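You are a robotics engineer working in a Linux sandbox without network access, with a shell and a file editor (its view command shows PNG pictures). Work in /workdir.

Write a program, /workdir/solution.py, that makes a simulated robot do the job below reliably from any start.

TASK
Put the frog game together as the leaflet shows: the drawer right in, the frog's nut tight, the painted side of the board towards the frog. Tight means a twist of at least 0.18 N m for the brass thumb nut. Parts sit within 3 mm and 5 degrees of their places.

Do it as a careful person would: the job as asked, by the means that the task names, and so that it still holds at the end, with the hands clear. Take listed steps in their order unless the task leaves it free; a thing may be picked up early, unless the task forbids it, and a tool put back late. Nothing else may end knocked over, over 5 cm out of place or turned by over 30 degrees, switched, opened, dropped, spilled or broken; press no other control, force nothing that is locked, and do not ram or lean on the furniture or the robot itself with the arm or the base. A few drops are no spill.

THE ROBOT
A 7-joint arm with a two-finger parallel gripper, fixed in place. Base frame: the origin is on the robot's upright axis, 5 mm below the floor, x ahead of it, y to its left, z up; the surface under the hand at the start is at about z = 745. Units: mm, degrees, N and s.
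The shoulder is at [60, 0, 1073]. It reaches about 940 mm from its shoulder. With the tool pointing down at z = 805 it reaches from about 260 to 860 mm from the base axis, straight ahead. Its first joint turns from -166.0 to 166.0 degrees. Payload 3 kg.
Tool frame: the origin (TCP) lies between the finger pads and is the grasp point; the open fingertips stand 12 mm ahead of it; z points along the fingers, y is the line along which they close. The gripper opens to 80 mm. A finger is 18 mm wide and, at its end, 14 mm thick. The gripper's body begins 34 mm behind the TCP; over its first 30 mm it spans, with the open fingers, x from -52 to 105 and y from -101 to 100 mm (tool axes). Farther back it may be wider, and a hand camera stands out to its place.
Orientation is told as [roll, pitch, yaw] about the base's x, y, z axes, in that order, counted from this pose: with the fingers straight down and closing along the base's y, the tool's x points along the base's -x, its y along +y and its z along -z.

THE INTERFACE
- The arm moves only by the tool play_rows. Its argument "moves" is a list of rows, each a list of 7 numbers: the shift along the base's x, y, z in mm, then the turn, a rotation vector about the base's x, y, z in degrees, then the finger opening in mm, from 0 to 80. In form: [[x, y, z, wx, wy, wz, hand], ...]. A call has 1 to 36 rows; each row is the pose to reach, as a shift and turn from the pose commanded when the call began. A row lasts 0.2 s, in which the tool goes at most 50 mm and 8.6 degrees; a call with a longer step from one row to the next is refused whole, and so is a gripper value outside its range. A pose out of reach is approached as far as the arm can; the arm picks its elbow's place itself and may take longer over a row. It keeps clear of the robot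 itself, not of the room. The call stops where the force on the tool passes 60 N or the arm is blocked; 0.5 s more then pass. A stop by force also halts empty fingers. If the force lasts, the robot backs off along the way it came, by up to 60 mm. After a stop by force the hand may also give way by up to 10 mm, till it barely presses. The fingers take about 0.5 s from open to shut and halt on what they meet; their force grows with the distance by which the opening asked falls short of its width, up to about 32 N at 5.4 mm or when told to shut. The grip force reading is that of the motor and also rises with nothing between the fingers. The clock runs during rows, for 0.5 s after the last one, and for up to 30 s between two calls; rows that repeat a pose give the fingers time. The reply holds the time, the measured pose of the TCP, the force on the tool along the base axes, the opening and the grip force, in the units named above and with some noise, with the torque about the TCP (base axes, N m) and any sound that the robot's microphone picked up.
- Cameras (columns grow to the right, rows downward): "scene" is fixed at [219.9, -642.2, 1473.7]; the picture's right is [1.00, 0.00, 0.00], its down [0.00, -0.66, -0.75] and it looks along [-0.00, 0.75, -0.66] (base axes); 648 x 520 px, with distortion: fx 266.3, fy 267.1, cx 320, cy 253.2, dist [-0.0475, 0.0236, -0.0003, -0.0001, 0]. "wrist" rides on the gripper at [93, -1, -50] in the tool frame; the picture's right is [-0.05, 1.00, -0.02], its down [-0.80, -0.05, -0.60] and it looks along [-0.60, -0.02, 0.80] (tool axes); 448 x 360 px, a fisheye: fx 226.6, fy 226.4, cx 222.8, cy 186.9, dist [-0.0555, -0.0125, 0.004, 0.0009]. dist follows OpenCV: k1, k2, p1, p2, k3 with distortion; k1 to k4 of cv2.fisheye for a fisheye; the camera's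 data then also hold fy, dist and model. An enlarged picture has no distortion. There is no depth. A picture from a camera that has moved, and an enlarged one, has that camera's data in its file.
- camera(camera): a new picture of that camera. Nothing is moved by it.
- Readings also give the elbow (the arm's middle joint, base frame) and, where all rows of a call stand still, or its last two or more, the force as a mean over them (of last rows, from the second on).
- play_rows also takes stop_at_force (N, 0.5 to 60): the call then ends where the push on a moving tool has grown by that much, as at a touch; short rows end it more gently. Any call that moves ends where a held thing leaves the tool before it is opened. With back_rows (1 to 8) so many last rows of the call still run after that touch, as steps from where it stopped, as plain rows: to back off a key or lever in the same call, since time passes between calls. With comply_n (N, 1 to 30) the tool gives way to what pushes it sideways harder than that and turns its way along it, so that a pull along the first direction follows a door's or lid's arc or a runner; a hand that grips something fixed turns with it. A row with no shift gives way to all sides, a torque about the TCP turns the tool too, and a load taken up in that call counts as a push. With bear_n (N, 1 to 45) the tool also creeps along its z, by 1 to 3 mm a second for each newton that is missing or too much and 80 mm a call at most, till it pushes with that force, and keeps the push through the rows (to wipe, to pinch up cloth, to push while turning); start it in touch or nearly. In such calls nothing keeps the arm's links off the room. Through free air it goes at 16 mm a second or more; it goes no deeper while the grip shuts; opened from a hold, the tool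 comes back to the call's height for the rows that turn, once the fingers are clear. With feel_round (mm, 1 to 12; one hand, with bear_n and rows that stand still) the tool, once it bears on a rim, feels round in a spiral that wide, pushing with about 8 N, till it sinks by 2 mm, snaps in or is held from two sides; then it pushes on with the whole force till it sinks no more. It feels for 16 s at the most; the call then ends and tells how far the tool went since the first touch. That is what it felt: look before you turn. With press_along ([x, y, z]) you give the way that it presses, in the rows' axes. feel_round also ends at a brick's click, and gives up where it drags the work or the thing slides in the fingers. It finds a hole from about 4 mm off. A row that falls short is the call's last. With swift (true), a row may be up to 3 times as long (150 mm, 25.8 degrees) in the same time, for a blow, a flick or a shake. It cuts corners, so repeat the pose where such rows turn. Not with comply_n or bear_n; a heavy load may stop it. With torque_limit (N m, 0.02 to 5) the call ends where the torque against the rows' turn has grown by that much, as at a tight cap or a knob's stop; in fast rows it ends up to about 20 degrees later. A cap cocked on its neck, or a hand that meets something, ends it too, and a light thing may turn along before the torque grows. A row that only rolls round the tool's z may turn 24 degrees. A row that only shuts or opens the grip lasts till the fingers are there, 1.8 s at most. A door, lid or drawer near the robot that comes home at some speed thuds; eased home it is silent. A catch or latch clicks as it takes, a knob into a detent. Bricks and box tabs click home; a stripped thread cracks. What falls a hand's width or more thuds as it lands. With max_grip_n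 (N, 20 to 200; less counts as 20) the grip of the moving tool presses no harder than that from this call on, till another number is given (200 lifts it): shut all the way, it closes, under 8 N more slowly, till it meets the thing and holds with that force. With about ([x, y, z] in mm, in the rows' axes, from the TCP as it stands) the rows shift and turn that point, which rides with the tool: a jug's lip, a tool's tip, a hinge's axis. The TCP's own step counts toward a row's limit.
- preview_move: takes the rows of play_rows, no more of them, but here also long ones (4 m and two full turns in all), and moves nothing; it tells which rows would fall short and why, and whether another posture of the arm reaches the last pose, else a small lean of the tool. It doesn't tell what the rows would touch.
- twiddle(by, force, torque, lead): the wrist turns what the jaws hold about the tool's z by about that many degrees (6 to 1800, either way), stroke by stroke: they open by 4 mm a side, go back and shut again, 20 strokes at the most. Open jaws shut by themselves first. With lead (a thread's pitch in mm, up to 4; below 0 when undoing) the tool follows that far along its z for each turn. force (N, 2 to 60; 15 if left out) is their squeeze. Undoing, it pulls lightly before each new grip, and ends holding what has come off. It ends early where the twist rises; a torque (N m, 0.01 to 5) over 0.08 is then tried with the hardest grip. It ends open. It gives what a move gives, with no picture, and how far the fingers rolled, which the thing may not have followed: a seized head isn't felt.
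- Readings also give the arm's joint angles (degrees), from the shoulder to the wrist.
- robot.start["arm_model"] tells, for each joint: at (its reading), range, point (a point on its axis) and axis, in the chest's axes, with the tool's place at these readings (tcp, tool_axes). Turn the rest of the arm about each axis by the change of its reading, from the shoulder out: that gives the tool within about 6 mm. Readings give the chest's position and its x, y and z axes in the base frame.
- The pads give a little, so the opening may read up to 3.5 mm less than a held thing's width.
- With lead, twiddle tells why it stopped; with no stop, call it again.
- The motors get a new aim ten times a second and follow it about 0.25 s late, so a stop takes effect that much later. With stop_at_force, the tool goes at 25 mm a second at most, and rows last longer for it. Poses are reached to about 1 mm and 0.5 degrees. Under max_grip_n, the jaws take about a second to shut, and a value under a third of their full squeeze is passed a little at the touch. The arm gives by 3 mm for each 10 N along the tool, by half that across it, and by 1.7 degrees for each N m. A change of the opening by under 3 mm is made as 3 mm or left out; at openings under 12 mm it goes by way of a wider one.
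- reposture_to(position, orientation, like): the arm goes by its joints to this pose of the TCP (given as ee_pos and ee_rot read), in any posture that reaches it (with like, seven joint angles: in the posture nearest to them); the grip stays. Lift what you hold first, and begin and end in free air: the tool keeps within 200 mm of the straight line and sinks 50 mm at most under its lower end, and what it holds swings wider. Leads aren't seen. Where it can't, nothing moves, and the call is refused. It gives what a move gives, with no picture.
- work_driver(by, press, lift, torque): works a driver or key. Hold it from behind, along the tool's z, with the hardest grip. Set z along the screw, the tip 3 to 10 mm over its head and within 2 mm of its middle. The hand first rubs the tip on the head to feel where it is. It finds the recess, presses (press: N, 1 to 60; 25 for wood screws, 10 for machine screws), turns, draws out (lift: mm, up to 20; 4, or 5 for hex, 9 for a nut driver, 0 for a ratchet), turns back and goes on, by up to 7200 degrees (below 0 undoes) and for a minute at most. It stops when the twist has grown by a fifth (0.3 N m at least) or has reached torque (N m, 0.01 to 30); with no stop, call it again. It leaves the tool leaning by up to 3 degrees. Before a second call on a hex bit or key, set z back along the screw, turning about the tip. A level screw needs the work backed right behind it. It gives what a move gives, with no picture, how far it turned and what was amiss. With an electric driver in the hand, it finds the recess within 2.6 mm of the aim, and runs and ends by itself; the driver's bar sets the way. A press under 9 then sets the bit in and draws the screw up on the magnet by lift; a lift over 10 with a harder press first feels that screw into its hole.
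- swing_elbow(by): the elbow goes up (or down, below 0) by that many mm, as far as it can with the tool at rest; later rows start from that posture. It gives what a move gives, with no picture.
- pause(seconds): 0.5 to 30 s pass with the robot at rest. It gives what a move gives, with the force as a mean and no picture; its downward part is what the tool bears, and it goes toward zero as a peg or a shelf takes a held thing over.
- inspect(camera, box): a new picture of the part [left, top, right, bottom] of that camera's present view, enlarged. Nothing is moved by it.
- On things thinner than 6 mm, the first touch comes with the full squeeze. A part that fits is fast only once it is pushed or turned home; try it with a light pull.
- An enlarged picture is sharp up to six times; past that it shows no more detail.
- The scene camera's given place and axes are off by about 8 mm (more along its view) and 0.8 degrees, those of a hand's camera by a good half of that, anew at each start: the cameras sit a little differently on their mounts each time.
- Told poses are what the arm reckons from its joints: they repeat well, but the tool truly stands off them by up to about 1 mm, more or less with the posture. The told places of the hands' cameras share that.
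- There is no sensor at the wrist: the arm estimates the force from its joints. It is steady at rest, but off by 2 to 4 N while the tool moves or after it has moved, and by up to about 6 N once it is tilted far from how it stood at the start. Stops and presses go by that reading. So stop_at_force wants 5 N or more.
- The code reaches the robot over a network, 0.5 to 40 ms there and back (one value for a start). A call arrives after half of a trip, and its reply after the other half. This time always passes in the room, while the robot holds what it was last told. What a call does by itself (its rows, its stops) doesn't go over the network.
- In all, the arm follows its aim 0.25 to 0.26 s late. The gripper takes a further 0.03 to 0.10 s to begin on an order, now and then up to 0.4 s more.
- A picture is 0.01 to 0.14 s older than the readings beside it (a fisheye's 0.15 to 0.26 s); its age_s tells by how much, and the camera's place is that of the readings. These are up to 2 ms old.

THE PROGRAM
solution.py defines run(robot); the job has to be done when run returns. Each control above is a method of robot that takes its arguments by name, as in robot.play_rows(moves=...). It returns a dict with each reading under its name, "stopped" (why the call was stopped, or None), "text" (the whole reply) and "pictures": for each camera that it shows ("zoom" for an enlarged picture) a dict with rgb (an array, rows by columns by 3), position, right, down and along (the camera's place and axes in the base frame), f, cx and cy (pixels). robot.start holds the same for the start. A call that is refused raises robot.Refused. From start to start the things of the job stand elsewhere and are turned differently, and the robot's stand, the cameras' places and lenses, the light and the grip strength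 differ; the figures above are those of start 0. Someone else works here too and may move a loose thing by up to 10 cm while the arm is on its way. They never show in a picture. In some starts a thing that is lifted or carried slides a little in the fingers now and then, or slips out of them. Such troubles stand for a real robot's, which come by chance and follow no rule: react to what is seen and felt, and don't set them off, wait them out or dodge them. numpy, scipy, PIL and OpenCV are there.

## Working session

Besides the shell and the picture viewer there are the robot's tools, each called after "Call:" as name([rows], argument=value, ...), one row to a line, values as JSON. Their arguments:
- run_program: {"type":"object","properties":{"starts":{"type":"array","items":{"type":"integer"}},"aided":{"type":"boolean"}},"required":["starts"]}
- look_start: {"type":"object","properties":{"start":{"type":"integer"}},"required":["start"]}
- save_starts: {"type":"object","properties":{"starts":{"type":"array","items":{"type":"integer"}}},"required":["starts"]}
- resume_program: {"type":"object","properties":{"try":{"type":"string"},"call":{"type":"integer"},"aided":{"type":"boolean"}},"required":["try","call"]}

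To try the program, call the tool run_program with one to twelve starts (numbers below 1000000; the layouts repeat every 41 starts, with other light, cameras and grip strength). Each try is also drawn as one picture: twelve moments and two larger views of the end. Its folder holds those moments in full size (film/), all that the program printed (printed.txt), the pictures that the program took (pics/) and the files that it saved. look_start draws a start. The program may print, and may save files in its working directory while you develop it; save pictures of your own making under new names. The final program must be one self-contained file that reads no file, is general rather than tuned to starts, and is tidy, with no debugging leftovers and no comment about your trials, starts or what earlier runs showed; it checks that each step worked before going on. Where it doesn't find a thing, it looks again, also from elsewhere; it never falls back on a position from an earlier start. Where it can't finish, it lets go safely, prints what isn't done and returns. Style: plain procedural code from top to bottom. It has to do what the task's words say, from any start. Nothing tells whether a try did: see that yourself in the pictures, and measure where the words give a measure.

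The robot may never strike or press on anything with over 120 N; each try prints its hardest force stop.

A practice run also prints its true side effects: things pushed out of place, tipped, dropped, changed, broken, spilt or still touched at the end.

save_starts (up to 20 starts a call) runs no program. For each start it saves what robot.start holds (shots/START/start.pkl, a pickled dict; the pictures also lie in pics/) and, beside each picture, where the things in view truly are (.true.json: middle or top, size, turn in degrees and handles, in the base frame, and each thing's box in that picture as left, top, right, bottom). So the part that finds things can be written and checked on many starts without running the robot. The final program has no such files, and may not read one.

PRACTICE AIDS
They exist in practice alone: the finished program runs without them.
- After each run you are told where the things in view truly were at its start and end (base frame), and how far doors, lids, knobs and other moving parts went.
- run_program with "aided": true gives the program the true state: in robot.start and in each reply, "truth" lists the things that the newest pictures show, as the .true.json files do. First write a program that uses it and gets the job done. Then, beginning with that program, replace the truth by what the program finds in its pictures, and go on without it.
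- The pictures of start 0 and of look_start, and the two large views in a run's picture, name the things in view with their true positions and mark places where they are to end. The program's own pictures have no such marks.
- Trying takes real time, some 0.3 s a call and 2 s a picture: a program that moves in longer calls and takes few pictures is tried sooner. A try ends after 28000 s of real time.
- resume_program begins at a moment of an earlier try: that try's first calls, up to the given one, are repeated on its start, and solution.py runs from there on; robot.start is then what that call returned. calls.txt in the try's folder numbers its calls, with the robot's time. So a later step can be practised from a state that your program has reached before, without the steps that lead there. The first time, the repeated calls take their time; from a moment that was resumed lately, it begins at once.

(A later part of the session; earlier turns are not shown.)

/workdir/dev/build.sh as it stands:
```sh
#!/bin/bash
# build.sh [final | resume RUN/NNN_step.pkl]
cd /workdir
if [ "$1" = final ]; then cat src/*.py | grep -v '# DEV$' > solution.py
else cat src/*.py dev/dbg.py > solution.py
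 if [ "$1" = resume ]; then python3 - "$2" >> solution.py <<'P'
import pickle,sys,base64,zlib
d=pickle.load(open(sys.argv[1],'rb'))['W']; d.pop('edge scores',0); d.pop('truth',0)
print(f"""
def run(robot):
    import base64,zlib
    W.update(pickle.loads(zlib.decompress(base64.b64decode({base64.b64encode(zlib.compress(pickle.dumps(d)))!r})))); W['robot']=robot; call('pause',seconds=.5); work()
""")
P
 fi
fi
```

Call:
run_program(starts=[64,65,68,71,76,77,78,79,80,81,82,83])

```text
start 64: the program ran to its end; ended at 927 s after 443 calls; force stops 0; side effects: none; picture: runs/035_start64/film.png
truly, at the start (base frame, mm): frog game case middle [467.0, 403.0, 807.0], turned -132.0 degrees; scoring drawer middle [211.0, 590.0, 767.0], turned 22.0 degrees; green frog middle [556.0, 178.0, 774.0], turned 98.0 degrees; paddle wheel middle [367.0, 726.0, 757.0], turned -95.0 degrees; painted back board middle [717.0, 290.0, 814.0], turned 141.0 degrees; brass hoop middle [648.0, 232.0, 784.0], turned 139.0 degrees; brass hoop middle [721.0, 168.0, 784.0], turned 139.0 degrees; brass thumb nut middle [740.0, 75.0, 750.0], turned 59.0 degrees; drilled block middle [685.0, 200.0, 752.0], turned -41.0 degrees
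truly, at the end (base frame, mm): frog game case middle [420.0, 370.0, 807.0], turned -133.0 degrees; scoring drawer middle [410.0, 380.0, 776.0], turned -133.0 degrees; green frog middle [420.0, 345.0, 849.0], turned -132.0 degrees; paddle wheel middle [384.0, 402.0, 847.0], turned 47.0 degrees; painted back board middle [472.0, 321.0, 882.0], turned -133.0 degrees; brass hoop middle [325.0, 339.0, 840.0], turned -132.0 degrees; brass hoop middle [443.0, 467.0, 840.0], turned -132.0 degrees; brass thumb nut middle [390.0, 306.0, 829.0], turned 113.0 degrees; leaflet middle [637.0, 646.0, 879.0], turned -44.0 degrees; grooved block middle [717.0, 290.0, 757.0], turned -39.0 degrees

start 65: the program ran to its end; ended at 991 s after 460 calls; force stops 0; side effects: none; picture: runs/035_start65/film.png
truly, at the start (base frame, mm): frog game case middle [209.0, 445.0, 802.0], turned -33.0 degrees; scoring drawer middle [39.0, 660.0, 767.0], turned -72.0 degrees; green frog middle [542.0, 383.0, 774.0], turned 152.0 degrees; paddle wheel middle [300.0, 560.0, 758.0], turned 8.0 degrees; painted back board middle [619.0, 515.0, 808.0], turned 120.0 degrees; brass hoop middle [377.0, 282.0, 782.0], turned -98.0 degrees; brass hoop middle [388.0, 366.0, 782.0], turned -98.0 degrees; brass thumb nut middle [519.0, 248.0, 753.0], turned -34.0 degrees
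truly, at the end (base frame, mm): frog game case middle [224.0, 470.0, 802.0], turned -54.0 degrees; scoring drawer middle [214.0, 463.0, 776.0], turned -54.0 degrees; green frog middle [246.0, 467.0, 839.0], turned -54.0 degrees; paddle wheel middle [190.0, 446.0, 837.0], turned -54.0 degrees; painted back board middle [276.0, 507.0, 867.0], turned -54.0 degrees; brass hoop middle [146.0, 506.0, 831.0], turned -54.0 degrees; brass hoop middle [235.0, 385.0, 831.0], turned 126.0 degrees; brass thumb nut middle [274.0, 434.0, 821.0], turned 11.0 degrees; drilled block middle [382.0, 324.0, 755.0], turned 82.0 degrees; leaflet middle [339.0, 795.0, 887.0], turned -34.0 degrees

start 68: the program ran to its end; ended at 833 s after 429 calls; force stops 0; side effects: none; picture: runs/035_start68/film.png
truly, at the start (base frame, mm): frog game case middle [695.0, 314.0, 789.0], turned -68.0 degrees; scoring drawer middle [492.0, 594.0, 753.0], turned -141.0 degrees; green frog middle [599.0, 47.0, 760.0], turned -19.0 degrees; paddle wheel middle [465.0, 192.0, 744.0], turned 147.0 degrees; painted back board middle [883.0, 29.0, 795.0], turned 124.0 degrees; brass hoop middle [757.0, -24.0, 769.0], turned 83.0 degrees; brass hoop middle [746.0, -111.0, 769.0], turned 83.0 degrees; brass thumb nut middle [697.0, -99.0, 738.0], turned -132.0 degrees; drilled block middle [752.0, -67.0, 740.0], turned -97.0 degrees
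truly, at the end (base frame, mm): frog game case middle [702.0, 316.0, 789.0], turned -68.0 degrees; scoring drawer middle [689.0, 311.0, 762.0], turned -68.0 degrees; green frog middle [722.0, 307.0, 827.0], turned -68.0 degrees; paddle wheel middle [660.0, 300.0, 826.0], turned 112.0 degrees; painted back board middle [763.0, 340.0, 857.0], turned -68.0 degrees; brass hoop middle [690.0, 227.0, 819.0], turned 112.0 degrees; brass hoop middle [632.0, 372.0, 819.0], turned 112.0 degrees; brass thumb nut middle [742.0, 267.0, 809.0], turned 55.0 degrees; leaflet middle [943.0, 390.0, 856.0], turned -57.0 degrees; grooved block middle [883.0, 29.0, 744.0], turned -56.0 degrees; drilled block middle [752.0, -67.0, 740.0], turned -97.0 degrees

start 71: the program ran to its end; ended at 1147 s after 563 calls; force stops 0; side effects: none; picture: runs/035_start71/film.png
truly, at the start (base frame, mm): frog game case middle [97.0, 628.0, 803.0], turned -1.0 degrees; green frog middle [172.0, 400.0, 771.0], turned 147.0 degrees; paddle wheel middle [63.0, 449.0, 754.0], turned -70.0 degrees; painted back board middle [369.0, 706.0, 810.0], turned 145.0 degrees; brass hoop middle [321.0, 565.0, 781.0], turned 4.0 degrees; brass hoop middle [414.0, 572.0, 781.0], turned -176.0 degrees; brass thumb nut middle [348.0, 336.0, 748.0], turned 53.0 degrees
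truly, at the end (base frame, mm): frog game case middle [-75.0, 635.0, 803.0], turned 85.0 degrees; scoring drawer middle [-61.0, 633.0, 773.0], turned 85.0 degrees; green frog middle [-90.0, 654.0, 843.0], turned 85.0 degrees; paddle wheel middle [-29.0, 632.0, 842.0], turned 84.0 degrees; painted back board middle [-145.0, 641.0, 875.0], turned 85.0 degrees; brass hoop middle [-36.0, 547.0, 835.0], turned 85.0 degrees; brass hoop middle [-21.0, 714.0, 835.0], turned -96.0 degrees; brass thumb nut middle [-90.0, 702.0, 824.0], turned 94.0 degrees; leaflet middle [-1.0, 879.0, 864.0], turned -4.0 degrees; drilled block middle [368.0, 568.0, 750.0], turned 4.0 degrees; grooved block middle [368.0, 707.0, 754.0], turned -34.0 degrees

start 76: the program ran to its end; ended at 1604 s after 772 calls; force stops 0; side effects: none; picture: runs/035_start76/film.png
truly, at the start (base frame, mm): frog game case middle [518.0, 356.0, 800.0], turned 147.0 degrees; scoring drawer middle [300.0, 620.0, 761.0], turned -180.0 degrees; green frog middle [580.0, 41.0, 768.0], turned -14.0 degrees; paddle wheel middle [381.0, 270.0, 751.0], turned -23.0 degrees; painted back board middle [846.0, 206.0, 806.0], turned 120.0 degrees; brass hoop middle [685.0, 195.0, 777.0], turned 140.0 degrees; brass hoop middle [757.0, 135.0, 777.0], turned 140.0 degrees; brass thumb nut middle [650.0, 105.0, 745.0], turned -42.0 degrees; drilled block middle [721.0, 165.0, 747.0], turned -40.0 degrees
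truly, at the end (base frame, mm): frog game case middle [571.0, 363.0, 800.0], turned -145.0 degrees; scoring drawer middle [563.0, 374.0, 770.0], turned -145.0 degrees; green frog middle [567.0, 339.0, 840.0], turned -145.0 degrees; paddle wheel middle [545.0, 401.0, 839.0], turned 35.0 degrees; painted back board middle [611.0, 305.0, 872.0], turned -145.0 degrees; brass hoop middle [476.0, 353.0, 832.0], turned 35.0 degrees; brass hoop middle [613.0, 450.0, 832.0], turned -145.0 degrees; brass thumb nut middle [531.0, 308.0, 821.0], turned 109.0 degrees; leaflet middle [740.0, 596.0, 860.0], turned -41.0 degrees; drilled block middle [721.0, 165.0, 747.0], turned -40.0 degrees; grooved block middle [846.0, 207.0, 751.0], turned -60.0 degrees

start 77: the program ran to its end; ended at 956 s after 461 calls; force stops 0; side effects: none; picture: runs/035_start77/film.png
truly, at the start (base frame, mm): frog game case middle [304.0, 487.0, 801.0], turned -105.0 degrees; scoring drawer middle [65.0, 689.0, 762.0], turned -30.0 degrees; green frog middle [581.0, 409.0, 770.0], turned -48.0 degrees; paddle wheel middle [340.0, 673.0, 753.0], turned 70.0 degrees; painted back board middle [714.0, 429.0, 807.0], turned 149.0 degrees; brass hoop middle [446.0, 239.0, 779.0], turned -150.0 degrees; brass hoop middle [526.0, 285.0, 779.0], turned 31.0 degrees; brass thumb nut middle [568.0, 165.0, 747.0], turned 129.0 degrees; drilled block middle [486.0, 262.0, 749.0], turned 30.0 degrees
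truly, at the end (base frame, mm): frog game case middle [363.0, 423.0, 801.0], turned -131.0 degrees; scoring drawer middle [352.0, 432.0, 772.0], turned -131.0 degrees; green frog middle [364.0, 400.0, 841.0], turned -131.0 degrees; paddle wheel middle [328.0, 453.0, 839.0], turned 50.0 degrees; painted back board middle [415.0, 377.0, 872.0], turned -131.0 degrees; brass hoop middle [382.0, 515.0, 833.0], turned -131.0 degrees; brass hoop middle [274.0, 391.0, 833.0], turned 50.0 degrees; brass thumb nut middle [337.0, 361.0, 822.0], turned -149.0 degrees; drilled block middle [486.0, 262.0, 749.0], turned 30.0 degrees; leaflet middle [577.0, 738.0, 878.0], turned -31.0 degrees

start 78: the program ran to its end; ended at 1043 s after 511 calls; force stops 0; side effects: none; picture: runs/035_start78/film.png
truly, at the start (base frame, mm): frog game case middle [580.0, 358.0, 787.0], turned -142.0 degrees; scoring drawer middle [326.0, 595.0, 751.0], turned 114.0 degrees; green frog middle [628.0, 91.0, 758.0], turned -9.0 degrees; paddle wheel middle [403.0, 430.0, 743.0], turned -157.0 degrees; painted back board middle [770.0, 184.0, 793.0], turned 146.0 degrees; brass hoop middle [644.0, 195.0, 767.0], turned 141.0 degrees; brass hoop middle [710.0, 141.0, 767.0], turned 141.0 degrees; brass thumb nut middle [717.0, -22.0, 737.0], turned 93.0 degrees
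truly, at the end (base frame, mm): frog game case middle [547.0, 364.0, 787.0], turned -142.0 degrees; scoring drawer middle [538.0, 374.0, 760.0], turned -142.0 degrees; green frog middle [543.0, 343.0, 824.0], turned -142.0 degrees; paddle wheel middle [521.0, 398.0, 822.0], turned 38.0 degrees; painted back board middle [585.0, 313.0, 853.0], turned -142.0 degrees; brass hoop middle [461.0, 351.0, 816.0], turned -142.0 degrees; brass hoop middle [581.0, 444.0, 816.0], turned -141.0 degrees; brass thumb nut middle [512.0, 313.0, 806.0], turned -67.0 degrees; leaflet middle [784.0, 509.0, 859.0], turned -48.0 degrees; drilled block middle [677.0, 169.0, 739.0], turned -39.0 degrees; grooved block middle [770.0, 183.0, 743.0], turned -34.0 degrees

start 79: the program ran to its end; ended at 795 s after 392 calls; force stops 0; side effects: none; picture: runs/035_start79/film.png
truly, at the start (base frame, mm): frog game case middle [475.0, 505.0, 792.0], turned -47.0 degrees; scoring drawer middle [149.0, 624.0, 754.0], turned -94.0 degrees; green frog middle [461.0, 256.0, 761.0], turned 62.0 degrees; paddle wheel middle [305.0, 381.0, 744.0], turned -24.0 degrees; painted back board middle [738.0, 354.0, 799.0], turned 144.0 degrees; brass hoop middle [574.0, 336.0, 770.0], turned 131.0 degrees; brass hoop middle [634.0, 266.0, 770.0], turned 131.0 degrees; brass thumb nut middle [555.0, 126.0, 738.0], turned 86.0 degrees; drilled block middle [604.0, 301.0, 740.0], turned -49.0 degrees
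truly, at the end (base frame, mm): frog game case middle [438.0, 521.0, 792.0], turned -127.0 degrees; scoring drawer middle [427.0, 530.0, 763.0], turned -127.0 degrees; green frog middle [441.0, 498.0, 832.0], turned -127.0 degrees; paddle wheel middle [401.0, 549.0, 830.0], turned 53.0 degrees; painted back board middle [493.0, 480.0, 863.0], turned -127.0 degrees; brass hoop middle [352.0, 484.0, 824.0], turned -127.0 degrees; brass hoop middle [451.0, 615.0, 824.0], turned -127.0 degrees; brass thumb nut middle [416.0, 458.0, 813.0], turned 37.0 degrees; leaflet middle [637.0, 699.0, 863.0], turned -36.0 degrees; drilled block middle [603.0, 302.0, 740.0], turned -49.0 degrees

start 80: the program ran to its end; ended at 957 s after 461 calls; force stops 0; side effects: none; picture: runs/035_start80/film.png
truly, at the start (base frame, mm): frog game case middle [457.0, 355.0, 804.0], turned 74.0 degrees; scoring drawer middle [215.0, 550.0, 765.0], turned -178.0 degrees; green frog middle [596.0, 154.0, 772.0], turned 113.0 degrees; paddle wheel middle [383.0, 742.0, 755.0], turned 17.0 degrees; painted back board middle [731.0, 345.0, 810.0], turned 123.0 degrees; brass hoop middle [651.0, 289.0, 782.0], turned 126.0 degrees; brass hoop middle [705.0, 214.0, 782.0], turned 126.0 degrees; brass thumb nut middle [673.0, 124.0, 749.0], turned 75.0 degrees
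truly, at the end (base frame, mm): frog game case middle [452.0, 372.0, 804.0], turned -144.0 degrees; scoring drawer middle [445.0, 384.0, 774.0], turned -144.0 degrees; green frog middle [448.0, 348.0, 844.0], turned -144.0 degrees; paddle wheel middle [425.0, 410.0, 842.0], turned 36.0 degrees; painted back board middle [492.0, 316.0, 875.0], turned -144.0 degrees; brass hoop middle [358.0, 361.0, 835.0], turned -144.0 degrees; brass hoop middle [493.0, 457.0, 835.0], turned -144.0 degrees; brass thumb nut middle [412.0, 318.0, 825.0], turned -11.0 degrees; leaflet middle [734.0, 585.0, 876.0], turned -45.0 degrees; drilled block middle [678.0, 252.0, 751.0], turned -54.0 degrees; grooved block middle [731.0, 345.0, 756.0], turned -57.0 degrees

start 81: the program ran to its end; ended at 949 s after 430 calls; force stops 0; side effects: none; picture: runs/035_start81/film.png
truly, at the start (base frame, mm): frog game case middle [624.0, 448.0, 800.0], turned 32.0 degrees; scoring drawer middle [456.0, 666.0, 764.0], turned 92.0 degrees; green frog middle [597.0, 188.0, 771.0], turned -87.0 degrees; paddle wheel middle [444.0, 345.0, 755.0], turned 41.0 degrees; painted back board middle [843.0, 220.0, 807.0], turned 104.0 degrees; brass hoop middle [689.0, 219.0, 780.0], turned 146.0 degrees; brass hoop middle [761.0, 170.0, 780.0], turned 146.0 degrees; brass thumb nut middle [803.0, 4.0, 750.0], turned 143.0 degrees
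truly, at the end (base frame, mm): frog game case middle [665.0, 385.0, 800.0], turned -129.0 degrees; scoring drawer middle [654.0, 394.0, 773.0], turned -129.0 degrees; green frog middle [667.0, 363.0, 838.0], turned -129.0 degrees; paddle wheel middle [631.0, 412.0, 836.0], turned 51.0 degrees; painted back board middle [715.0, 344.0, 867.0], turned -129.0 degrees; brass hoop middle [583.0, 352.0, 830.0], turned -128.0 degrees; brass hoop middle [679.0, 473.0, 830.0], turned 51.0 degrees; brass thumb nut middle [643.0, 326.0, 820.0], turned 142.0 degrees; leaflet middle [803.0, 630.0, 875.0], turned -59.0 degrees; drilled block middle [725.0, 195.0, 751.0], turned -34.0 degrees; grooved block middle [853.0, 221.0, 755.0], turned -76.0 degrees

start 82: the program ran to its end; ended at 963 s after 470 calls; force stops 0; side effects: none; picture: runs/035_start82/film.png
truly, at the start (base frame, mm): frog game case middle [574.0, 318.0, 808.0], turned -62.0 degrees; scoring drawer middle [323.0, 625.0, 769.0], turned 159.0 degrees; green frog middle [604.0, -6.0, 776.0], turned 107.0 degrees; paddle wheel middle [471.0, 194.0, 759.0], turned -27.0 degrees; painted back board middle [835.0, 96.0, 815.0], turned 99.0 degrees; brass hoop middle [665.0, 83.0, 786.0], turned 137.0 degrees; brass hoop middle [736.0, 18.0, 786.0], turned 137.0 degrees; brass thumb nut middle [641.0, -191.0, 752.0], turned 133.0 degrees
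truly, at the end (base frame, mm): frog game case middle [576.0, 318.0, 808.0], turned -62.0 degrees; scoring drawer middle [563.0, 311.0, 778.0], turned -62.0 degrees; green frog middle [598.0, 310.0, 850.0], turned -62.0 degrees; paddle wheel middle [534.0, 295.0, 848.0], turned -62.0 degrees; painted back board middle [639.0, 351.0, 882.0], turned -62.0 degrees; brass hoop middle [573.0, 220.0, 841.0], turned 118.0 degrees; brass hoop middle [493.0, 371.0, 841.0], turned -62.0 degrees; brass thumb nut middle [625.0, 269.0, 830.0], turned -23.0 degrees; leaflet middle [754.0, 500.0, 887.0], turned -55.0 degrees; drilled block middle [700.0, 50.0, 754.0], turned -43.0 degrees; grooved block middle [834.0, 96.0, 759.0], turned -82.0 degrees

start 83: the program ran to its end; ended at 938 s after 468 calls; force stops 0; side effects: none; picture: runs/035_start83/film.png
truly, at the start (base frame, mm): frog game case middle [606.0, 215.0, 810.0], turned -39.0 degrees; scoring drawer middle [369.0, 476.0, 771.0], turned -147.0 degrees; green frog middle [650.0, -142.0, 778.0], turned -111.0 degrees; paddle wheel middle [714.0, 508.0, 761.0], turned -116.0 degrees; painted back board middle [867.0, -2.0, 817.0], turned 142.0 degrees; brass hoop middle [755.0, -29.0, 788.0], turned 102.0 degrees; brass hoop middle [774.0, -122.0, 788.0], turned 102.0 degrees; brass thumb nut middle [746.0, -188.0, 755.0], turned 3.0 degrees
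truly, at the end (base frame, mm): frog game case middle [604.0, 215.0, 810.0], turned -40.0 degrees; scoring drawer middle [594.0, 205.0, 780.0], turned -40.0 degrees; green frog middle [628.0, 217.0, 851.0], turned -40.0 degrees; paddle wheel middle [573.0, 179.0, 849.0], turned 140.0 degrees; painted back board middle [650.0, 269.0, 883.0], turned -40.0 degrees; brass hoop middle [637.0, 125.0, 842.0], turned -41.0 degrees; brass hoop middle [509.0, 233.0, 842.0], turned 140.0 degrees; brass thumb nut middle [667.0, 189.0, 832.0], turned 87.0 degrees; drilled block middle [765.0, -76.0, 757.0], turned -78.0 degrees; leaflet middle [920.0, 314.0, 876.0], turned -56.0 degrees; grooved block middle [867.0, -2.0, 761.0], turned -38.0 degrees
```

```bash
cd /workdir && dev/build.sh final && python3 -m py_compile solution.py && grep -nE "log\(|dump\(|DEV" solution.py; awk 'length>120' solution.py | head; wc solution.py; cat dev/chk.py; ls runs | tail -15
```

```text
435:            "gaudy": ramp(rich, 0.15, 0.27) * ramp(bright, 0.06, 0.14), "light": np.log(bright + 0.03),
 1597 10492 77675 solution.py
import numpy as np,sys
S=np.array([(0,-13.5,-28.4),(17,14.4,38.8),(0,-45,37.3),(0,67.5,69.5),(-80,-45,31),(80,-45,31),(62,20,20.5)])
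for l in sys.stdin:
    n,*v=map(float,l.split()); v=np.reshape(v,(8,4)); a=np.radians(v[0,3]); R=np.array([[np.cos(a),-np.sin(a),0],[np.sin(a),np.cos(a),0],[0,0,1]])
    d=(v[1:,:3]-v[0,:3])@R
    if d[4,0]>0: d[[4,5]]=d[[5,4]]
    k=(d*S).sum()/(S*S).sum(); y=(v[1:7,3]-v[0,3]+90)%np.array([360,360,180,360,180,180])-90
    print(int(n),round(k,2),np.linalg.norm(d-k*S,axis=1).round(1),y)
033_start74
033_start75
034_start68
035_start64
035_start65
035_start68
035_start71
035_start76
035_start77
035_start78
035_start79
035_start80
035_start81
035_start82
035_start83
```

```bash
cd /workdir && cat dev/lgu.sh; dev/lgu.sh 035_start76 'AMISS|left the|lies|aside' | head -50
```

```text
#!/bin/bash
# lgu.sh RUN [pattern] : unusual lines, repeats folded
python3 /workdir/dev/lg.py $1 | grep -v 'again' | grep -E "${2:-.}" | sed 's/; the commanded pose is now the measured one//' | cut -c1-125 | awk '{k=$0; sub(/^\[[0-9]+\] /,"",k); if(!(k in s)){s[k]=1; print}}'
[84] play_rows row 11: the held thing left the tool [] [376.7 547. 925.] [-1.2 1.2 1.] gap 0.00 j 8.90 -38.70
[84] AMISS drawer
[383] play_rows row 8: the held thing left the tool ['heard: thud'] [626.2 255.3 936.9] [0.3 0.8 0.5] gap 0.00 j 16.50 -43.50
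[383] AMISS second hoop
[413] lies second hoop [0.0 0.7 0.7 0.8 0.7] [537.8 185.6 740.3 66.7 73.3 73.34] 90.10
[413] aside second hoop 90 16 (34, ([571.7, 88.2, 740.3, 88.5, -19.3, -19.12]))
[441] lies second hoop [0.1 0.7 0.7 0.7 0.7] [572.0 88.2 739.5 88.0 -18.1 -19.26] 89.32
[441] aside second hoop 0 16 (18, ([571.7, 88.2, 737.0, -0., -0., -150.]))
[470] lies second hoop [0.2 0.7 0.7 0.7 0.1] [556.0 108.1 741.0 88.3 26.4 24.42] 91.26
[485] play_rows row 1: the held thing left the tool [] [575.9 76.9 796.7] [1. 0.3 0.2] gap 0.00 j 15.70 -129.10
[516] lies second hoop [0.1 0.7 0.7 0.7 0.7] [553.7 115.4 742.0 89.5 24.7 24.53] 91.96
[516] aside second hoop 0 16 (19, ([571.7, 88.2, 737.0, -0., -0., -150.]))
[543] lies second hoop [0.2 0.7 0.7 0.7 0.1] [575.8 81.2 741.4 27.8 -112.3 -109.04] 91.39
[543] aside second hoop 91 16 (15, ([571.7, 88.2, 741.4, 89.5, 22.2, 23.49]))
[569] lies second hoop [0.2 0.7 0.7 0.7 0.7] [572.1 89.0 739.5 87.2 22.6 22.57] 89.32
[598] lies second hoop [0.7 0.1 0.1 0.1 0.7] [572.8 87.8 737.0 0. 0. 30.25] 0.00
[611] play_rows row 5: the held thing left the tool ['heard: thud'] [572.2 96.7 936.7] [-0.1 -0.1 0.2] gap 0.00 j 10.30 65.70
[642] lies second hoop [0.1 0.8 0.8 0.8 0.8] [823.9 166.4 761.6 94.8 -73.9 -72.47] 107.39
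[642] aside second hoop 107 16 (30, ([651.1, 36.2, 761.6, 105.0, -44.4, -53.97]))
[671] lies second hoop [0.1 0.7 0.7 0.7 0.8] [653.3 41.5 740.3 81.6 -45.0 -45.72] 89.97
[671] aside second hoop 0 16 (18, ([651.1, 36.2, 737.0, -0., -0., -150.]))
[697] lies second hoop [0.7 0.1 0.1 0.1 0.7] [651.9 36.6 737.0 0. 0. 30.52] 0.00
```

Call:
run_program(starts=[84,85,86,87,88,89,90,91,92,93,94,95])

```text
start 84: the program ran to its end; ended at 1146 s after 568 calls; force stops 0; side effects: none; picture: runs/036_start84/film.png
truly, at the start (base frame, mm): frog game case middle [529.0, 445.0, 795.0], turned -65.0 degrees; scoring drawer middle [397.0, 758.0, 758.0], turned -144.0 degrees; green frog middle [583.0, 92.0, 765.0], turned 148.0 degrees; paddle wheel middle [680.0, 484.0, 748.0], turned 162.0 degrees; painted back board middle [800.0, 221.0, 801.0], turned 116.0 degrees; brass hoop middle [678.0, 195.0, 774.0], turned 114.0 degrees; brass hoop middle [714.0, 113.0, 774.0], turned 114.0 degrees; brass thumb nut middle [779.0, -21.0, 742.0], turned -86.0 degrees; drilled block middle [696.0, 154.0, 744.0], turned -66.0 degrees; grooved block middle [800.0, 221.0, 748.0], turned -64.0 degrees
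truly, at the end (base frame, mm): frog game case middle [494.0, 407.0, 795.0], turned -63.0 degrees; scoring drawer middle [481.0, 401.0, 767.0], turned -63.0 degrees; green frog middle [516.0, 400.0, 833.0], turned -63.0 degrees; paddle wheel middle [454.0, 387.0, 832.0], turned 117.0 degrees; painted back board middle [553.0, 436.0, 863.0], turned -63.0 degrees; brass hoop middle [490.0, 316.0, 825.0], turned 116.0 degrees; brass hoop middle [418.0, 457.0, 825.0], turned 116.0 degrees; brass thumb nut middle [539.0, 361.0, 815.0], turned -112.0 degrees; drilled block middle [696.0, 153.0, 744.0], turned -66.0 degrees

start 85: the program ran to its end; ended at 986 s after 481 calls; force stops 0; side effects: none; picture: runs/036_start85/film.png
truly, at the start (base frame, mm): frog game case middle [442.0, 356.0, 796.0], turned 83.0 degrees; scoring drawer middle [122.0, 557.0, 761.0], turned -54.0 degrees; green frog middle [598.0, 194.0, 768.0], turned 121.0 degrees; paddle wheel middle [336.0, 664.0, 752.0], turned 23.0 degrees; painted back board middle [698.0, 273.0, 802.0], turned 115.0 degrees; brass hoop middle [549.0, 102.0, 776.0], turned -13.0 degrees; brass hoop middle [466.0, 121.0, 776.0], turned -13.0 degrees; brass thumb nut middle [802.0, 154.0, 747.0], turned 58.0 degrees
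truly, at the end (base frame, mm): frog game case middle [345.0, 318.0, 796.0], turned 127.0 degrees; scoring drawer middle [355.0, 325.0, 770.0], turned 127.0 degrees; green frog middle [323.0, 321.0, 833.0], turned 128.0 degrees; paddle wheel middle [379.0, 343.0, 831.0], turned -52.0 degrees; painted back board middle [294.0, 279.0, 862.0], turned 127.0 degrees; brass hoop middle [424.0, 284.0, 825.0], turned -53.0 degrees; brass hoop middle [332.0, 403.0, 825.0], turned -52.0 degrees; brass thumb nut middle [294.0, 353.0, 816.0], turned 0.0 degrees; drilled block middle [508.0, 112.0, 749.0], turned 167.0 degrees; leaflet middle [611.0, 606.0, 870.0], turned -47.0 degrees; grooved block middle [699.0, 274.0, 752.0], turned -65.0 degrees

start 86: the program ran to its end; ended at 1094 s after 561 calls; force stops 0; side effects: none; picture: runs/036_start86/film.png
truly, at the start (base frame, mm): frog game case middle [388.0, 604.0, 795.0], turned -49.0 degrees; scoring drawer middle [119.0, 763.0, 759.0], turned -110.0 degrees; green frog middle [542.0, 307.0, 766.0], turned -16.0 degrees; paddle wheel middle [249.0, 509.0, 750.0], turned 106.0 degrees; painted back board middle [632.0, 487.0, 802.0], turned 128.0 degrees; brass hoop middle [522.0, 435.0, 775.0], turned 154.0 degrees; brass hoop middle [600.0, 397.0, 775.0], turned 154.0 degrees; brass thumb nut middle [714.0, 312.0, 744.0], turned 153.0 degrees; drilled block middle [561.0, 416.0, 746.0], turned -26.0 degrees
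truly, at the end (base frame, mm): frog game case middle [412.0, 604.0, 795.0], turned -124.0 degrees; scoring drawer middle [401.0, 611.0, 768.0], turned -124.0 degrees; green frog middle [415.0, 582.0, 833.0], turned -124.0 degrees; paddle wheel middle [249.0, 509.0, 750.0], turned 106.0 degrees; painted back board middle [632.0, 487.0, 802.0], turned 128.0 degrees; brass hoop middle [528.0, 449.0, 775.0], turned 157.0 degrees; brass hoop middle [608.0, 415.0, 775.0], turned 157.0 degrees; brass thumb nut middle [562.0, 399.0, 744.0], turned 129.0 degrees; drilled block middle [567.0, 430.0, 746.0], turned -23.0 degrees; grooved block middle [632.0, 487.0, 750.0], turned -52.0 degrees; leaflet middle [599.0, 769.0, 871.0], turned -35.0 degrees
Not fitted: nut, wheel, first hoop, second hoop, board

start 87: the program ran to its end; ended at 960 s after 447 calls; force stops 0; side effects: none; picture: runs/036_start87/film.png
truly, at the start (base frame, mm): frog game case middle [559.0, 474.0, 790.0], turned -43.0 degrees; scoring drawer middle [343.0, 659.0, 753.0], turned 57.0 degrees; green frog middle [703.0, 241.0, 760.0], turned 139.0 degrees; paddle wheel middle [360.0, 371.0, 744.0], turned -124.0 degrees; painted back board middle [795.0, 330.0, 797.0], turned 110.0 degrees; brass hoop middle [589.0, 198.0, 769.0], turned 94.0 degrees; brass hoop middle [595.0, 109.0, 769.0], turned 94.0 degrees; brass thumb nut middle [661.0, 33.0, 738.0], turned -117.0 degrees; drilled block middle [592.0, 154.0, 740.0], turned -86.0 degrees
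truly, at the end (base frame, mm): frog game case middle [564.0, 460.0, 790.0], turned -138.0 degrees; scoring drawer middle [555.0, 471.0, 762.0], turned -138.0 degrees; green frog middle [563.0, 437.0, 829.0], turned -138.0 degrees; paddle wheel middle [535.0, 494.0, 827.0], turned -138.0 degrees; painted back board middle [609.0, 411.0, 860.0], turned -138.0 degrees; brass hoop middle [475.0, 440.0, 821.0], turned -138.0 degrees; brass hoop middle [594.0, 547.0, 821.0], turned -138.0 degrees; brass thumb nut middle [531.0, 404.0, 811.0], turned -149.0 degrees; leaflet middle [721.0, 659.0, 855.0], turned -48.0 degrees

start 88: the program ran to its end; ended at 1409 s after 711 calls; force stops 0; side effects: none; picture: runs/036_start88/film.png
truly, at the start (base frame, mm): frog game case middle [604.0, 367.0, 801.0], turned 83.0 degrees; scoring drawer middle [365.0, 565.0, 764.0], turned -107.0 degrees; green frog middle [760.0, 90.0, 771.0], turned 148.0 degrees; paddle wheel middle [557.0, 613.0, 754.0], turned 52.0 degrees; painted back board middle [930.0, 135.0, 807.0], turned 118.0 degrees; brass hoop middle [634.0, 41.0, 780.0], turned 135.0 degrees; brass hoop middle [698.0, -23.0, 780.0], turned 135.0 degrees; brass thumb nut middle [746.0, -125.0, 748.0], turned 23.0 degrees; drilled block middle [666.0, 9.0, 750.0], turned -45.0 degrees
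truly, at the end (base frame, mm): frog game case middle [573.0, 395.0, 801.0], turned 43.0 degrees; scoring drawer middle [583.0, 385.0, 773.0], turned 42.0 degrees; green frog middle [575.0, 418.0, 840.0], turned 43.0 degrees; paddle wheel middle [604.0, 362.0, 838.0], turned -138.0 degrees; painted back board middle [868.0, 108.0, 745.0], turned 118.0 degrees; brass hoop middle [663.0, 416.0, 832.0], turned -137.0 degrees; brass hoop middle [545.0, 308.0, 832.0], turned -137.0 degrees; brass thumb nut middle [605.0, 452.0, 821.0], turned 175.0 degrees; drilled block middle [667.0, 8.0, 750.0], turned -45.0 degrees
Not fitted: board

start 89: the program ran to its end; ended at 980 s after 507 calls; force stops 0; side effects: none; picture: runs/036_start89/film.png
truly, at the start (base frame, mm): frog game case middle [441.0, 583.0, 797.0], turned -3.0 degrees; scoring drawer middle [180.0, 713.0, 758.0], turned -40.0 degrees; green frog middle [694.0, 406.0, 766.0], turned 138.0 degrees; paddle wheel middle [373.0, 442.0, 749.0], turned 137.0 degrees; painted back board middle [735.0, 495.0, 803.0], turned 128.0 degrees; brass hoop middle [679.0, 271.0, 775.0], turned 2.0 degrees; brass hoop middle [587.0, 267.0, 775.0], turned 2.0 degrees; brass thumb nut middle [781.0, 219.0, 743.0], turned 176.0 degrees
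truly, at the end (base frame, mm): frog game case middle [442.0, 588.0, 797.0], turned -3.0 degrees; scoring drawer middle [440.0, 574.0, 768.0], turned -3.0 degrees; green frog middle [460.0, 603.0, 836.0], turned -3.0 degrees; paddle wheel middle [440.0, 542.0, 835.0], turned 177.0 degrees; painted back board middle [446.0, 656.0, 868.0], turned -3.0 degrees; brass hoop middle [521.0, 537.0, 828.0], turned -3.0 degrees; brass hoop middle [358.0, 546.0, 828.0], turned -3.0 degrees; brass thumb nut middle [506.0, 605.0, 818.0], turned 130.0 degrees; leaflet middle [616.0, 777.0, 868.0], turned -33.0 degrees; grooved block middle [752.0, 509.0, 749.0], turned -52.0 degrees; drilled block middle [633.0, 269.0, 745.0], turned -178.0 degrees

start 90: the program ran to its end; ended at 1041 s after 497 calls; force stops 0; side effects: none; picture: runs/036_start90/film.png
truly, at the start (base frame, mm): frog game case middle [499.0, 346.0, 796.0], turned -19.0 degrees; scoring drawer middle [247.0, 598.0, 757.0], turned -129.0 degrees; green frog middle [560.0, 52.0, 764.0], turned 17.0 degrees; paddle wheel middle [455.0, 654.0, 747.0], turned 160.0 degrees; painted back board middle [750.0, 230.0, 803.0], turned 141.0 degrees; brass hoop middle [646.0, 120.0, 774.0], turned 136.0 degrees; brass hoop middle [714.0, 53.0, 774.0], turned 136.0 degrees; brass thumb nut middle [603.0, -7.0, 741.0], turned 136.0 degrees
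truly, at the end (base frame, mm): frog game case middle [467.0, 375.0, 796.0], turned -25.0 degrees; scoring drawer middle [461.0, 361.0, 766.0], turned -25.0 degrees; green frog middle [490.0, 382.0, 837.0], turned -25.0 degrees; paddle wheel middle [447.0, 331.0, 836.0], turned 155.0 degrees; painted back board middle [497.0, 439.0, 870.0], turned -25.0 degrees; brass hoop middle [523.0, 296.0, 829.0], turned 155.0 degrees; brass hoop middle [370.0, 367.0, 829.0], turned -25.0 degrees; brass thumb nut middle [535.0, 366.0, 818.0], turned -105.0 degrees; grooved block middle [751.0, 231.0, 747.0], turned -40.0 degrees; drilled block middle [679.0, 87.0, 743.0], turned -44.0 degrees; leaflet middle [735.0, 576.0, 861.0], turned -62.0 degrees

start 91: the program ran to its end; ended at 1239 s after 489 calls; force stops 1, the hardest at 60 N; side effects: none; picture: runs/036_start91/film.png
truly, at the start (base frame, mm): frog game case middle [399.0, 281.0, 803.0], turned 123.0 degrees; scoring drawer middle [267.0, 614.0, 764.0], turned 57.0 degrees; green frog middle [551.0, 23.0, 771.0], turned 144.0 degrees; paddle wheel middle [486.0, 436.0, 754.0], turned -176.0 degrees; painted back board middle [715.0, 260.0, 810.0], turned 123.0 degrees; brass hoop middle [620.0, 119.0, 781.0], turned 106.0 degrees; brass hoop middle [647.0, 27.0, 781.0], turned -74.0 degrees; brass thumb nut middle [784.0, 20.0, 747.0], turned -124.0 degrees; drilled block middle [633.0, 73.0, 750.0], turned -74.0 degrees; grooved block middle [715.0, 260.0, 754.0], turned -57.0 degrees
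truly, at the end (base frame, mm): frog game case middle [419.0, 379.0, 803.0], turned -164.0 degrees; scoring drawer middle [416.0, 393.0, 773.0], turned -164.0 degrees; green frog middle [407.0, 358.0, 844.0], turned -164.0 degrees; paddle wheel middle [678.0, 715.0, 754.0], turned 3.0 degrees; painted back board middle [715.0, 260.0, 810.0], turned 123.0 degrees; brass hoop middle [620.0, 119.0, 781.0], turned 106.0 degrees; brass hoop middle [647.0, 27.0, 781.0], turned -74.0 degrees; brass thumb nut middle [362.0, 340.0, 825.0], turned 142.0 degrees; drilled block middle [633.0, 73.0, 750.0], turned -74.0 degrees; grooved block middle [715.0, 260.0, 754.0], turned -57.0 degrees
Not fitted: wheel, first hoop, second hoop, board

start 92: the program ran to its end; ended at 979 s after 480 calls; force stops 0; side effects: none; picture: runs/036_start92/film.png
truly, at the start (base frame, mm): frog game case middle [478.0, 503.0, 811.0], turned 26.0 degrees; scoring drawer middle [196.0, 688.0, 772.0], turned -160.0 degrees; green frog middle [509.0, 278.0, 779.0], turned -116.0 degrees; paddle wheel middle [307.0, 560.0, 762.0], turned -131.0 degrees; painted back board middle [736.0, 378.0, 817.0], turned -81.0 degrees; brass hoop middle [612.0, 370.0, 789.0], turned 130.0 degrees; brass hoop middle [673.0, 298.0, 789.0], turned 130.0 degrees; brass thumb nut middle [687.0, 126.0, 756.0], turned 66.0 degrees
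truly, at the end (base frame, mm): frog game case middle [395.0, 454.0, 811.0], turned 20.0 degrees; scoring drawer middle [400.0, 441.0, 781.0], turned 20.0 degrees; green frog middle [406.0, 475.0, 851.0], turned 20.0 degrees; paddle wheel middle [412.0, 410.0, 850.0], turned -160.0 degrees; painted back board middle [371.0, 520.0, 883.0], turned 20.0 degrees; brass hoop middle [490.0, 439.0, 843.0], turned -159.0 degrees; brass hoop middle [334.0, 381.0, 843.0], turned -160.0 degrees; brass thumb nut middle [449.0, 496.0, 832.0], turned 50.0 degrees; drilled block middle [642.0, 335.0, 758.0], turned -50.0 degrees; grooved block middle [736.0, 378.0, 762.0], turned -81.0 degrees; leaflet middle [633.0, 721.0, 873.0], turned -46.0 degrees

start 93: the program ran to its end; ended at 1643 s after 749 calls; force stops 0; side effects: none; picture: runs/036_start93/film.png
truly, at the start (base frame, mm): frog game case middle [379.0, 447.0, 791.0], turned -103.0 degrees; scoring drawer middle [175.0, 768.0, 755.0], turned -92.0 degrees; green frog middle [443.0, 263.0, 762.0], turned 56.0 degrees; paddle wheel middle [327.0, 638.0, 746.0], turned 26.0 degrees; painted back board middle [660.0, 354.0, 797.0], turned 173.0 degrees; brass hoop middle [534.0, 315.0, 770.0], turned 123.0 degrees; brass hoop middle [582.0, 242.0, 770.0], turned 123.0 degrees; brass thumb nut middle [624.0, 86.0, 740.0], turned 126.0 degrees
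truly, at the end (base frame, mm): frog game case middle [368.0, 417.0, 791.0], turned -127.0 degrees; scoring drawer middle [357.0, 424.0, 763.0], turned -127.0 degrees; green frog middle [371.0, 394.0, 829.0], turned -127.0 degrees; paddle wheel middle [332.0, 443.0, 827.0], turned 53.0 degrees; painted back board middle [420.0, 377.0, 859.0], turned -127.0 degrees; brass hoop middle [286.0, 380.0, 821.0], turned 53.0 degrees; brass hoop middle [379.0, 505.0, 821.0], turned -127.0 degrees; brass thumb nut middle [347.0, 356.0, 811.0], turned 0.0 degrees; drilled block middle [558.0, 279.0, 742.0], turned -57.0 degrees; leaflet middle [662.0, 658.0, 872.0], turned -45.0 degrees; grooved block middle [659.0, 353.0, 746.0], turned -7.0 degrees

start 94: the program ran to its end; ended at 968 s after 452 calls; force stops 0; side effects: none; picture: runs/036_start94/film.png
truly, at the start (base frame, mm): frog game case middle [598.0, 449.0, 789.0], turned -64.0 degrees; scoring drawer middle [344.0, 715.0, 753.0], turned -169.0 degrees; green frog middle [489.0, 251.0, 759.0], turned 112.0 degrees; paddle wheel middle [335.0, 442.0, 743.0], turned -97.0 degrees; painted back board middle [832.0, 229.0, 796.0], turned 104.0 degrees; brass hoop middle [691.0, 216.0, 768.0], turned 103.0 degrees; brass hoop middle [712.0, 130.0, 768.0], turned 103.0 degrees; brass thumb nut middle [627.0, 108.0, 737.0], turned 33.0 degrees; drilled block middle [702.0, 173.0, 739.0], turned -77.0 degrees
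truly, at the end (base frame, mm): frog game case middle [574.0, 441.0, 789.0], turned -135.0 degrees; scoring drawer middle [564.0, 450.0, 761.0], turned -135.0 degrees; green frog middle [573.0, 419.0, 827.0], turned -135.0 degrees; paddle wheel middle [543.0, 472.0, 826.0], turned 45.0 degrees; painted back board middle [620.0, 393.0, 858.0], turned -135.0 degrees; brass hoop middle [487.0, 417.0, 820.0], turned -135.0 degrees; brass hoop middle [598.0, 528.0, 820.0], turned -135.0 degrees; brass thumb nut middle [544.0, 384.0, 809.0], turned 0.0 degrees; leaflet middle [796.0, 581.0, 858.0], turned -48.0 degrees; drilled block middle [702.0, 173.0, 739.0], turned -77.0 degrees

start 95: the program ran to its end; ended at 824 s after 422 calls; force stops 0; side effects: none; picture: runs/036_start95/film.png
truly, at the start (base frame, mm): frog game case middle [473.0, 491.0, 811.0], turned 29.0 degrees; scoring drawer middle [171.0, 703.0, 771.0], turned -43.0 degrees; green frog middle [522.0, 218.0, 779.0], turned 56.0 degrees; paddle wheel middle [440.0, 251.0, 762.0], turned -47.0 degrees; painted back board middle [766.0, 317.0, 818.0], turned 118.0 degrees; brass hoop middle [608.0, 336.0, 788.0], turned 118.0 degrees; brass hoop middle [652.0, 252.0, 788.0], turned 118.0 degrees; brass thumb nut middle [575.0, 80.0, 755.0], turned -6.0 degrees
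truly, at the end (base frame, mm): frog game case middle [433.0, 514.0, 811.0], turned -39.0 degrees; scoring drawer middle [423.0, 503.0, 781.0], turned -39.0 degrees; green frog middle [457.0, 516.0, 852.0], turned -39.0 degrees; paddle wheel middle [402.0, 477.0, 850.0], turned -39.0 degrees; painted back board middle [478.0, 569.0, 885.0], turned -39.0 degrees; brass hoop middle [469.0, 423.0, 844.0], turned 141.0 degrees; brass hoop middle [337.0, 531.0, 844.0], turned 141.0 degrees; brass thumb nut middle [497.0, 489.0, 833.0], turned 27.0 degrees; drilled block middle [630.0, 294.0, 757.0], turned -62.0 degrees; leaflet middle [750.0, 622.0, 888.0], turned -46.0 degrees
```

```bash
cd /workdir && cp solution.py dev/final_036.py; for s in 86 88 91; do echo == $s; cat runs/036_start$s/printed.txt | tail -20; ls runs/036_start$s; wc -l runs/036_start$s/calls.txt; done; cat dev/build.sh; ls dev dev/src 2>/dev/null; ls src
```

```text
== 86
Not fitted: nut, wheel, first hoop, second hoop, board
calls.txt
film
film.png
pics
printed.txt
solution.py
561 runs/036_start86/calls.txt
== 88
Not fitted: board
calls.txt
film
film.png
pics
printed.txt
solution.py
711 runs/036_start88/calls.txt
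== 91
Not fitted: wheel, first hoop, second hoop, board
calls.txt
film
film.png
pics
printed.txt
solution.py
489 runs/036_start91/calls.txt
#!/bin/bash
# build.sh [final | resume RUN/NNN_step.pkl]
cd /workdir
if [ "$1" = final ]; then cat src/*.py | grep -v '# DEV$' > solution.py
else cat src/*.py dev/dbg.py > solution.py
 if [ "$1" = resume ]; then python3 - "$2" >> solution.py <<'P'
import pickle,sys,base64,zlib
d=pickle.load(open(sys.argv[1],'rb'))['W']; d.pop('edge scores',0); d.pop('truth',0)
print(f"""
def run(robot):
    import base64,zlib
    W.update(pickle.loads(zlib.decompress(base64.b64decode({base64.b64encode(zlib.compress(pickle.dumps(d)))!r})))); W['robot']=robot; call('pause',seconds=.5); work()
""")
P
 fi
fi
dev:
base.py
build.sh
cal.py
cal1.npy
cam.py
chk.py
dbg.py
e1.py
e10.py
e2.py
e3.py
e4.py
e5.py
e6.py
e7.py
e8.py
e8a.py
e9.py
e9a.py
ed.py
edge.py
final_036.py
heldtest.py
knob.py
lg.py
lg.sh
lgu.sh
m1.py
maps.py
meas.py
mont.py
off.py
old_edges.py
regleaf.py
reglies.py
regspot.py
show.py
sim.py
simdrop.py
sv.py
why.py
10_geom.py
15_shapes.py
20_motion.py
25_clear.py
30_pictures.py
40_survey.py
50_handling.py
60_room.py
70_job.py
```

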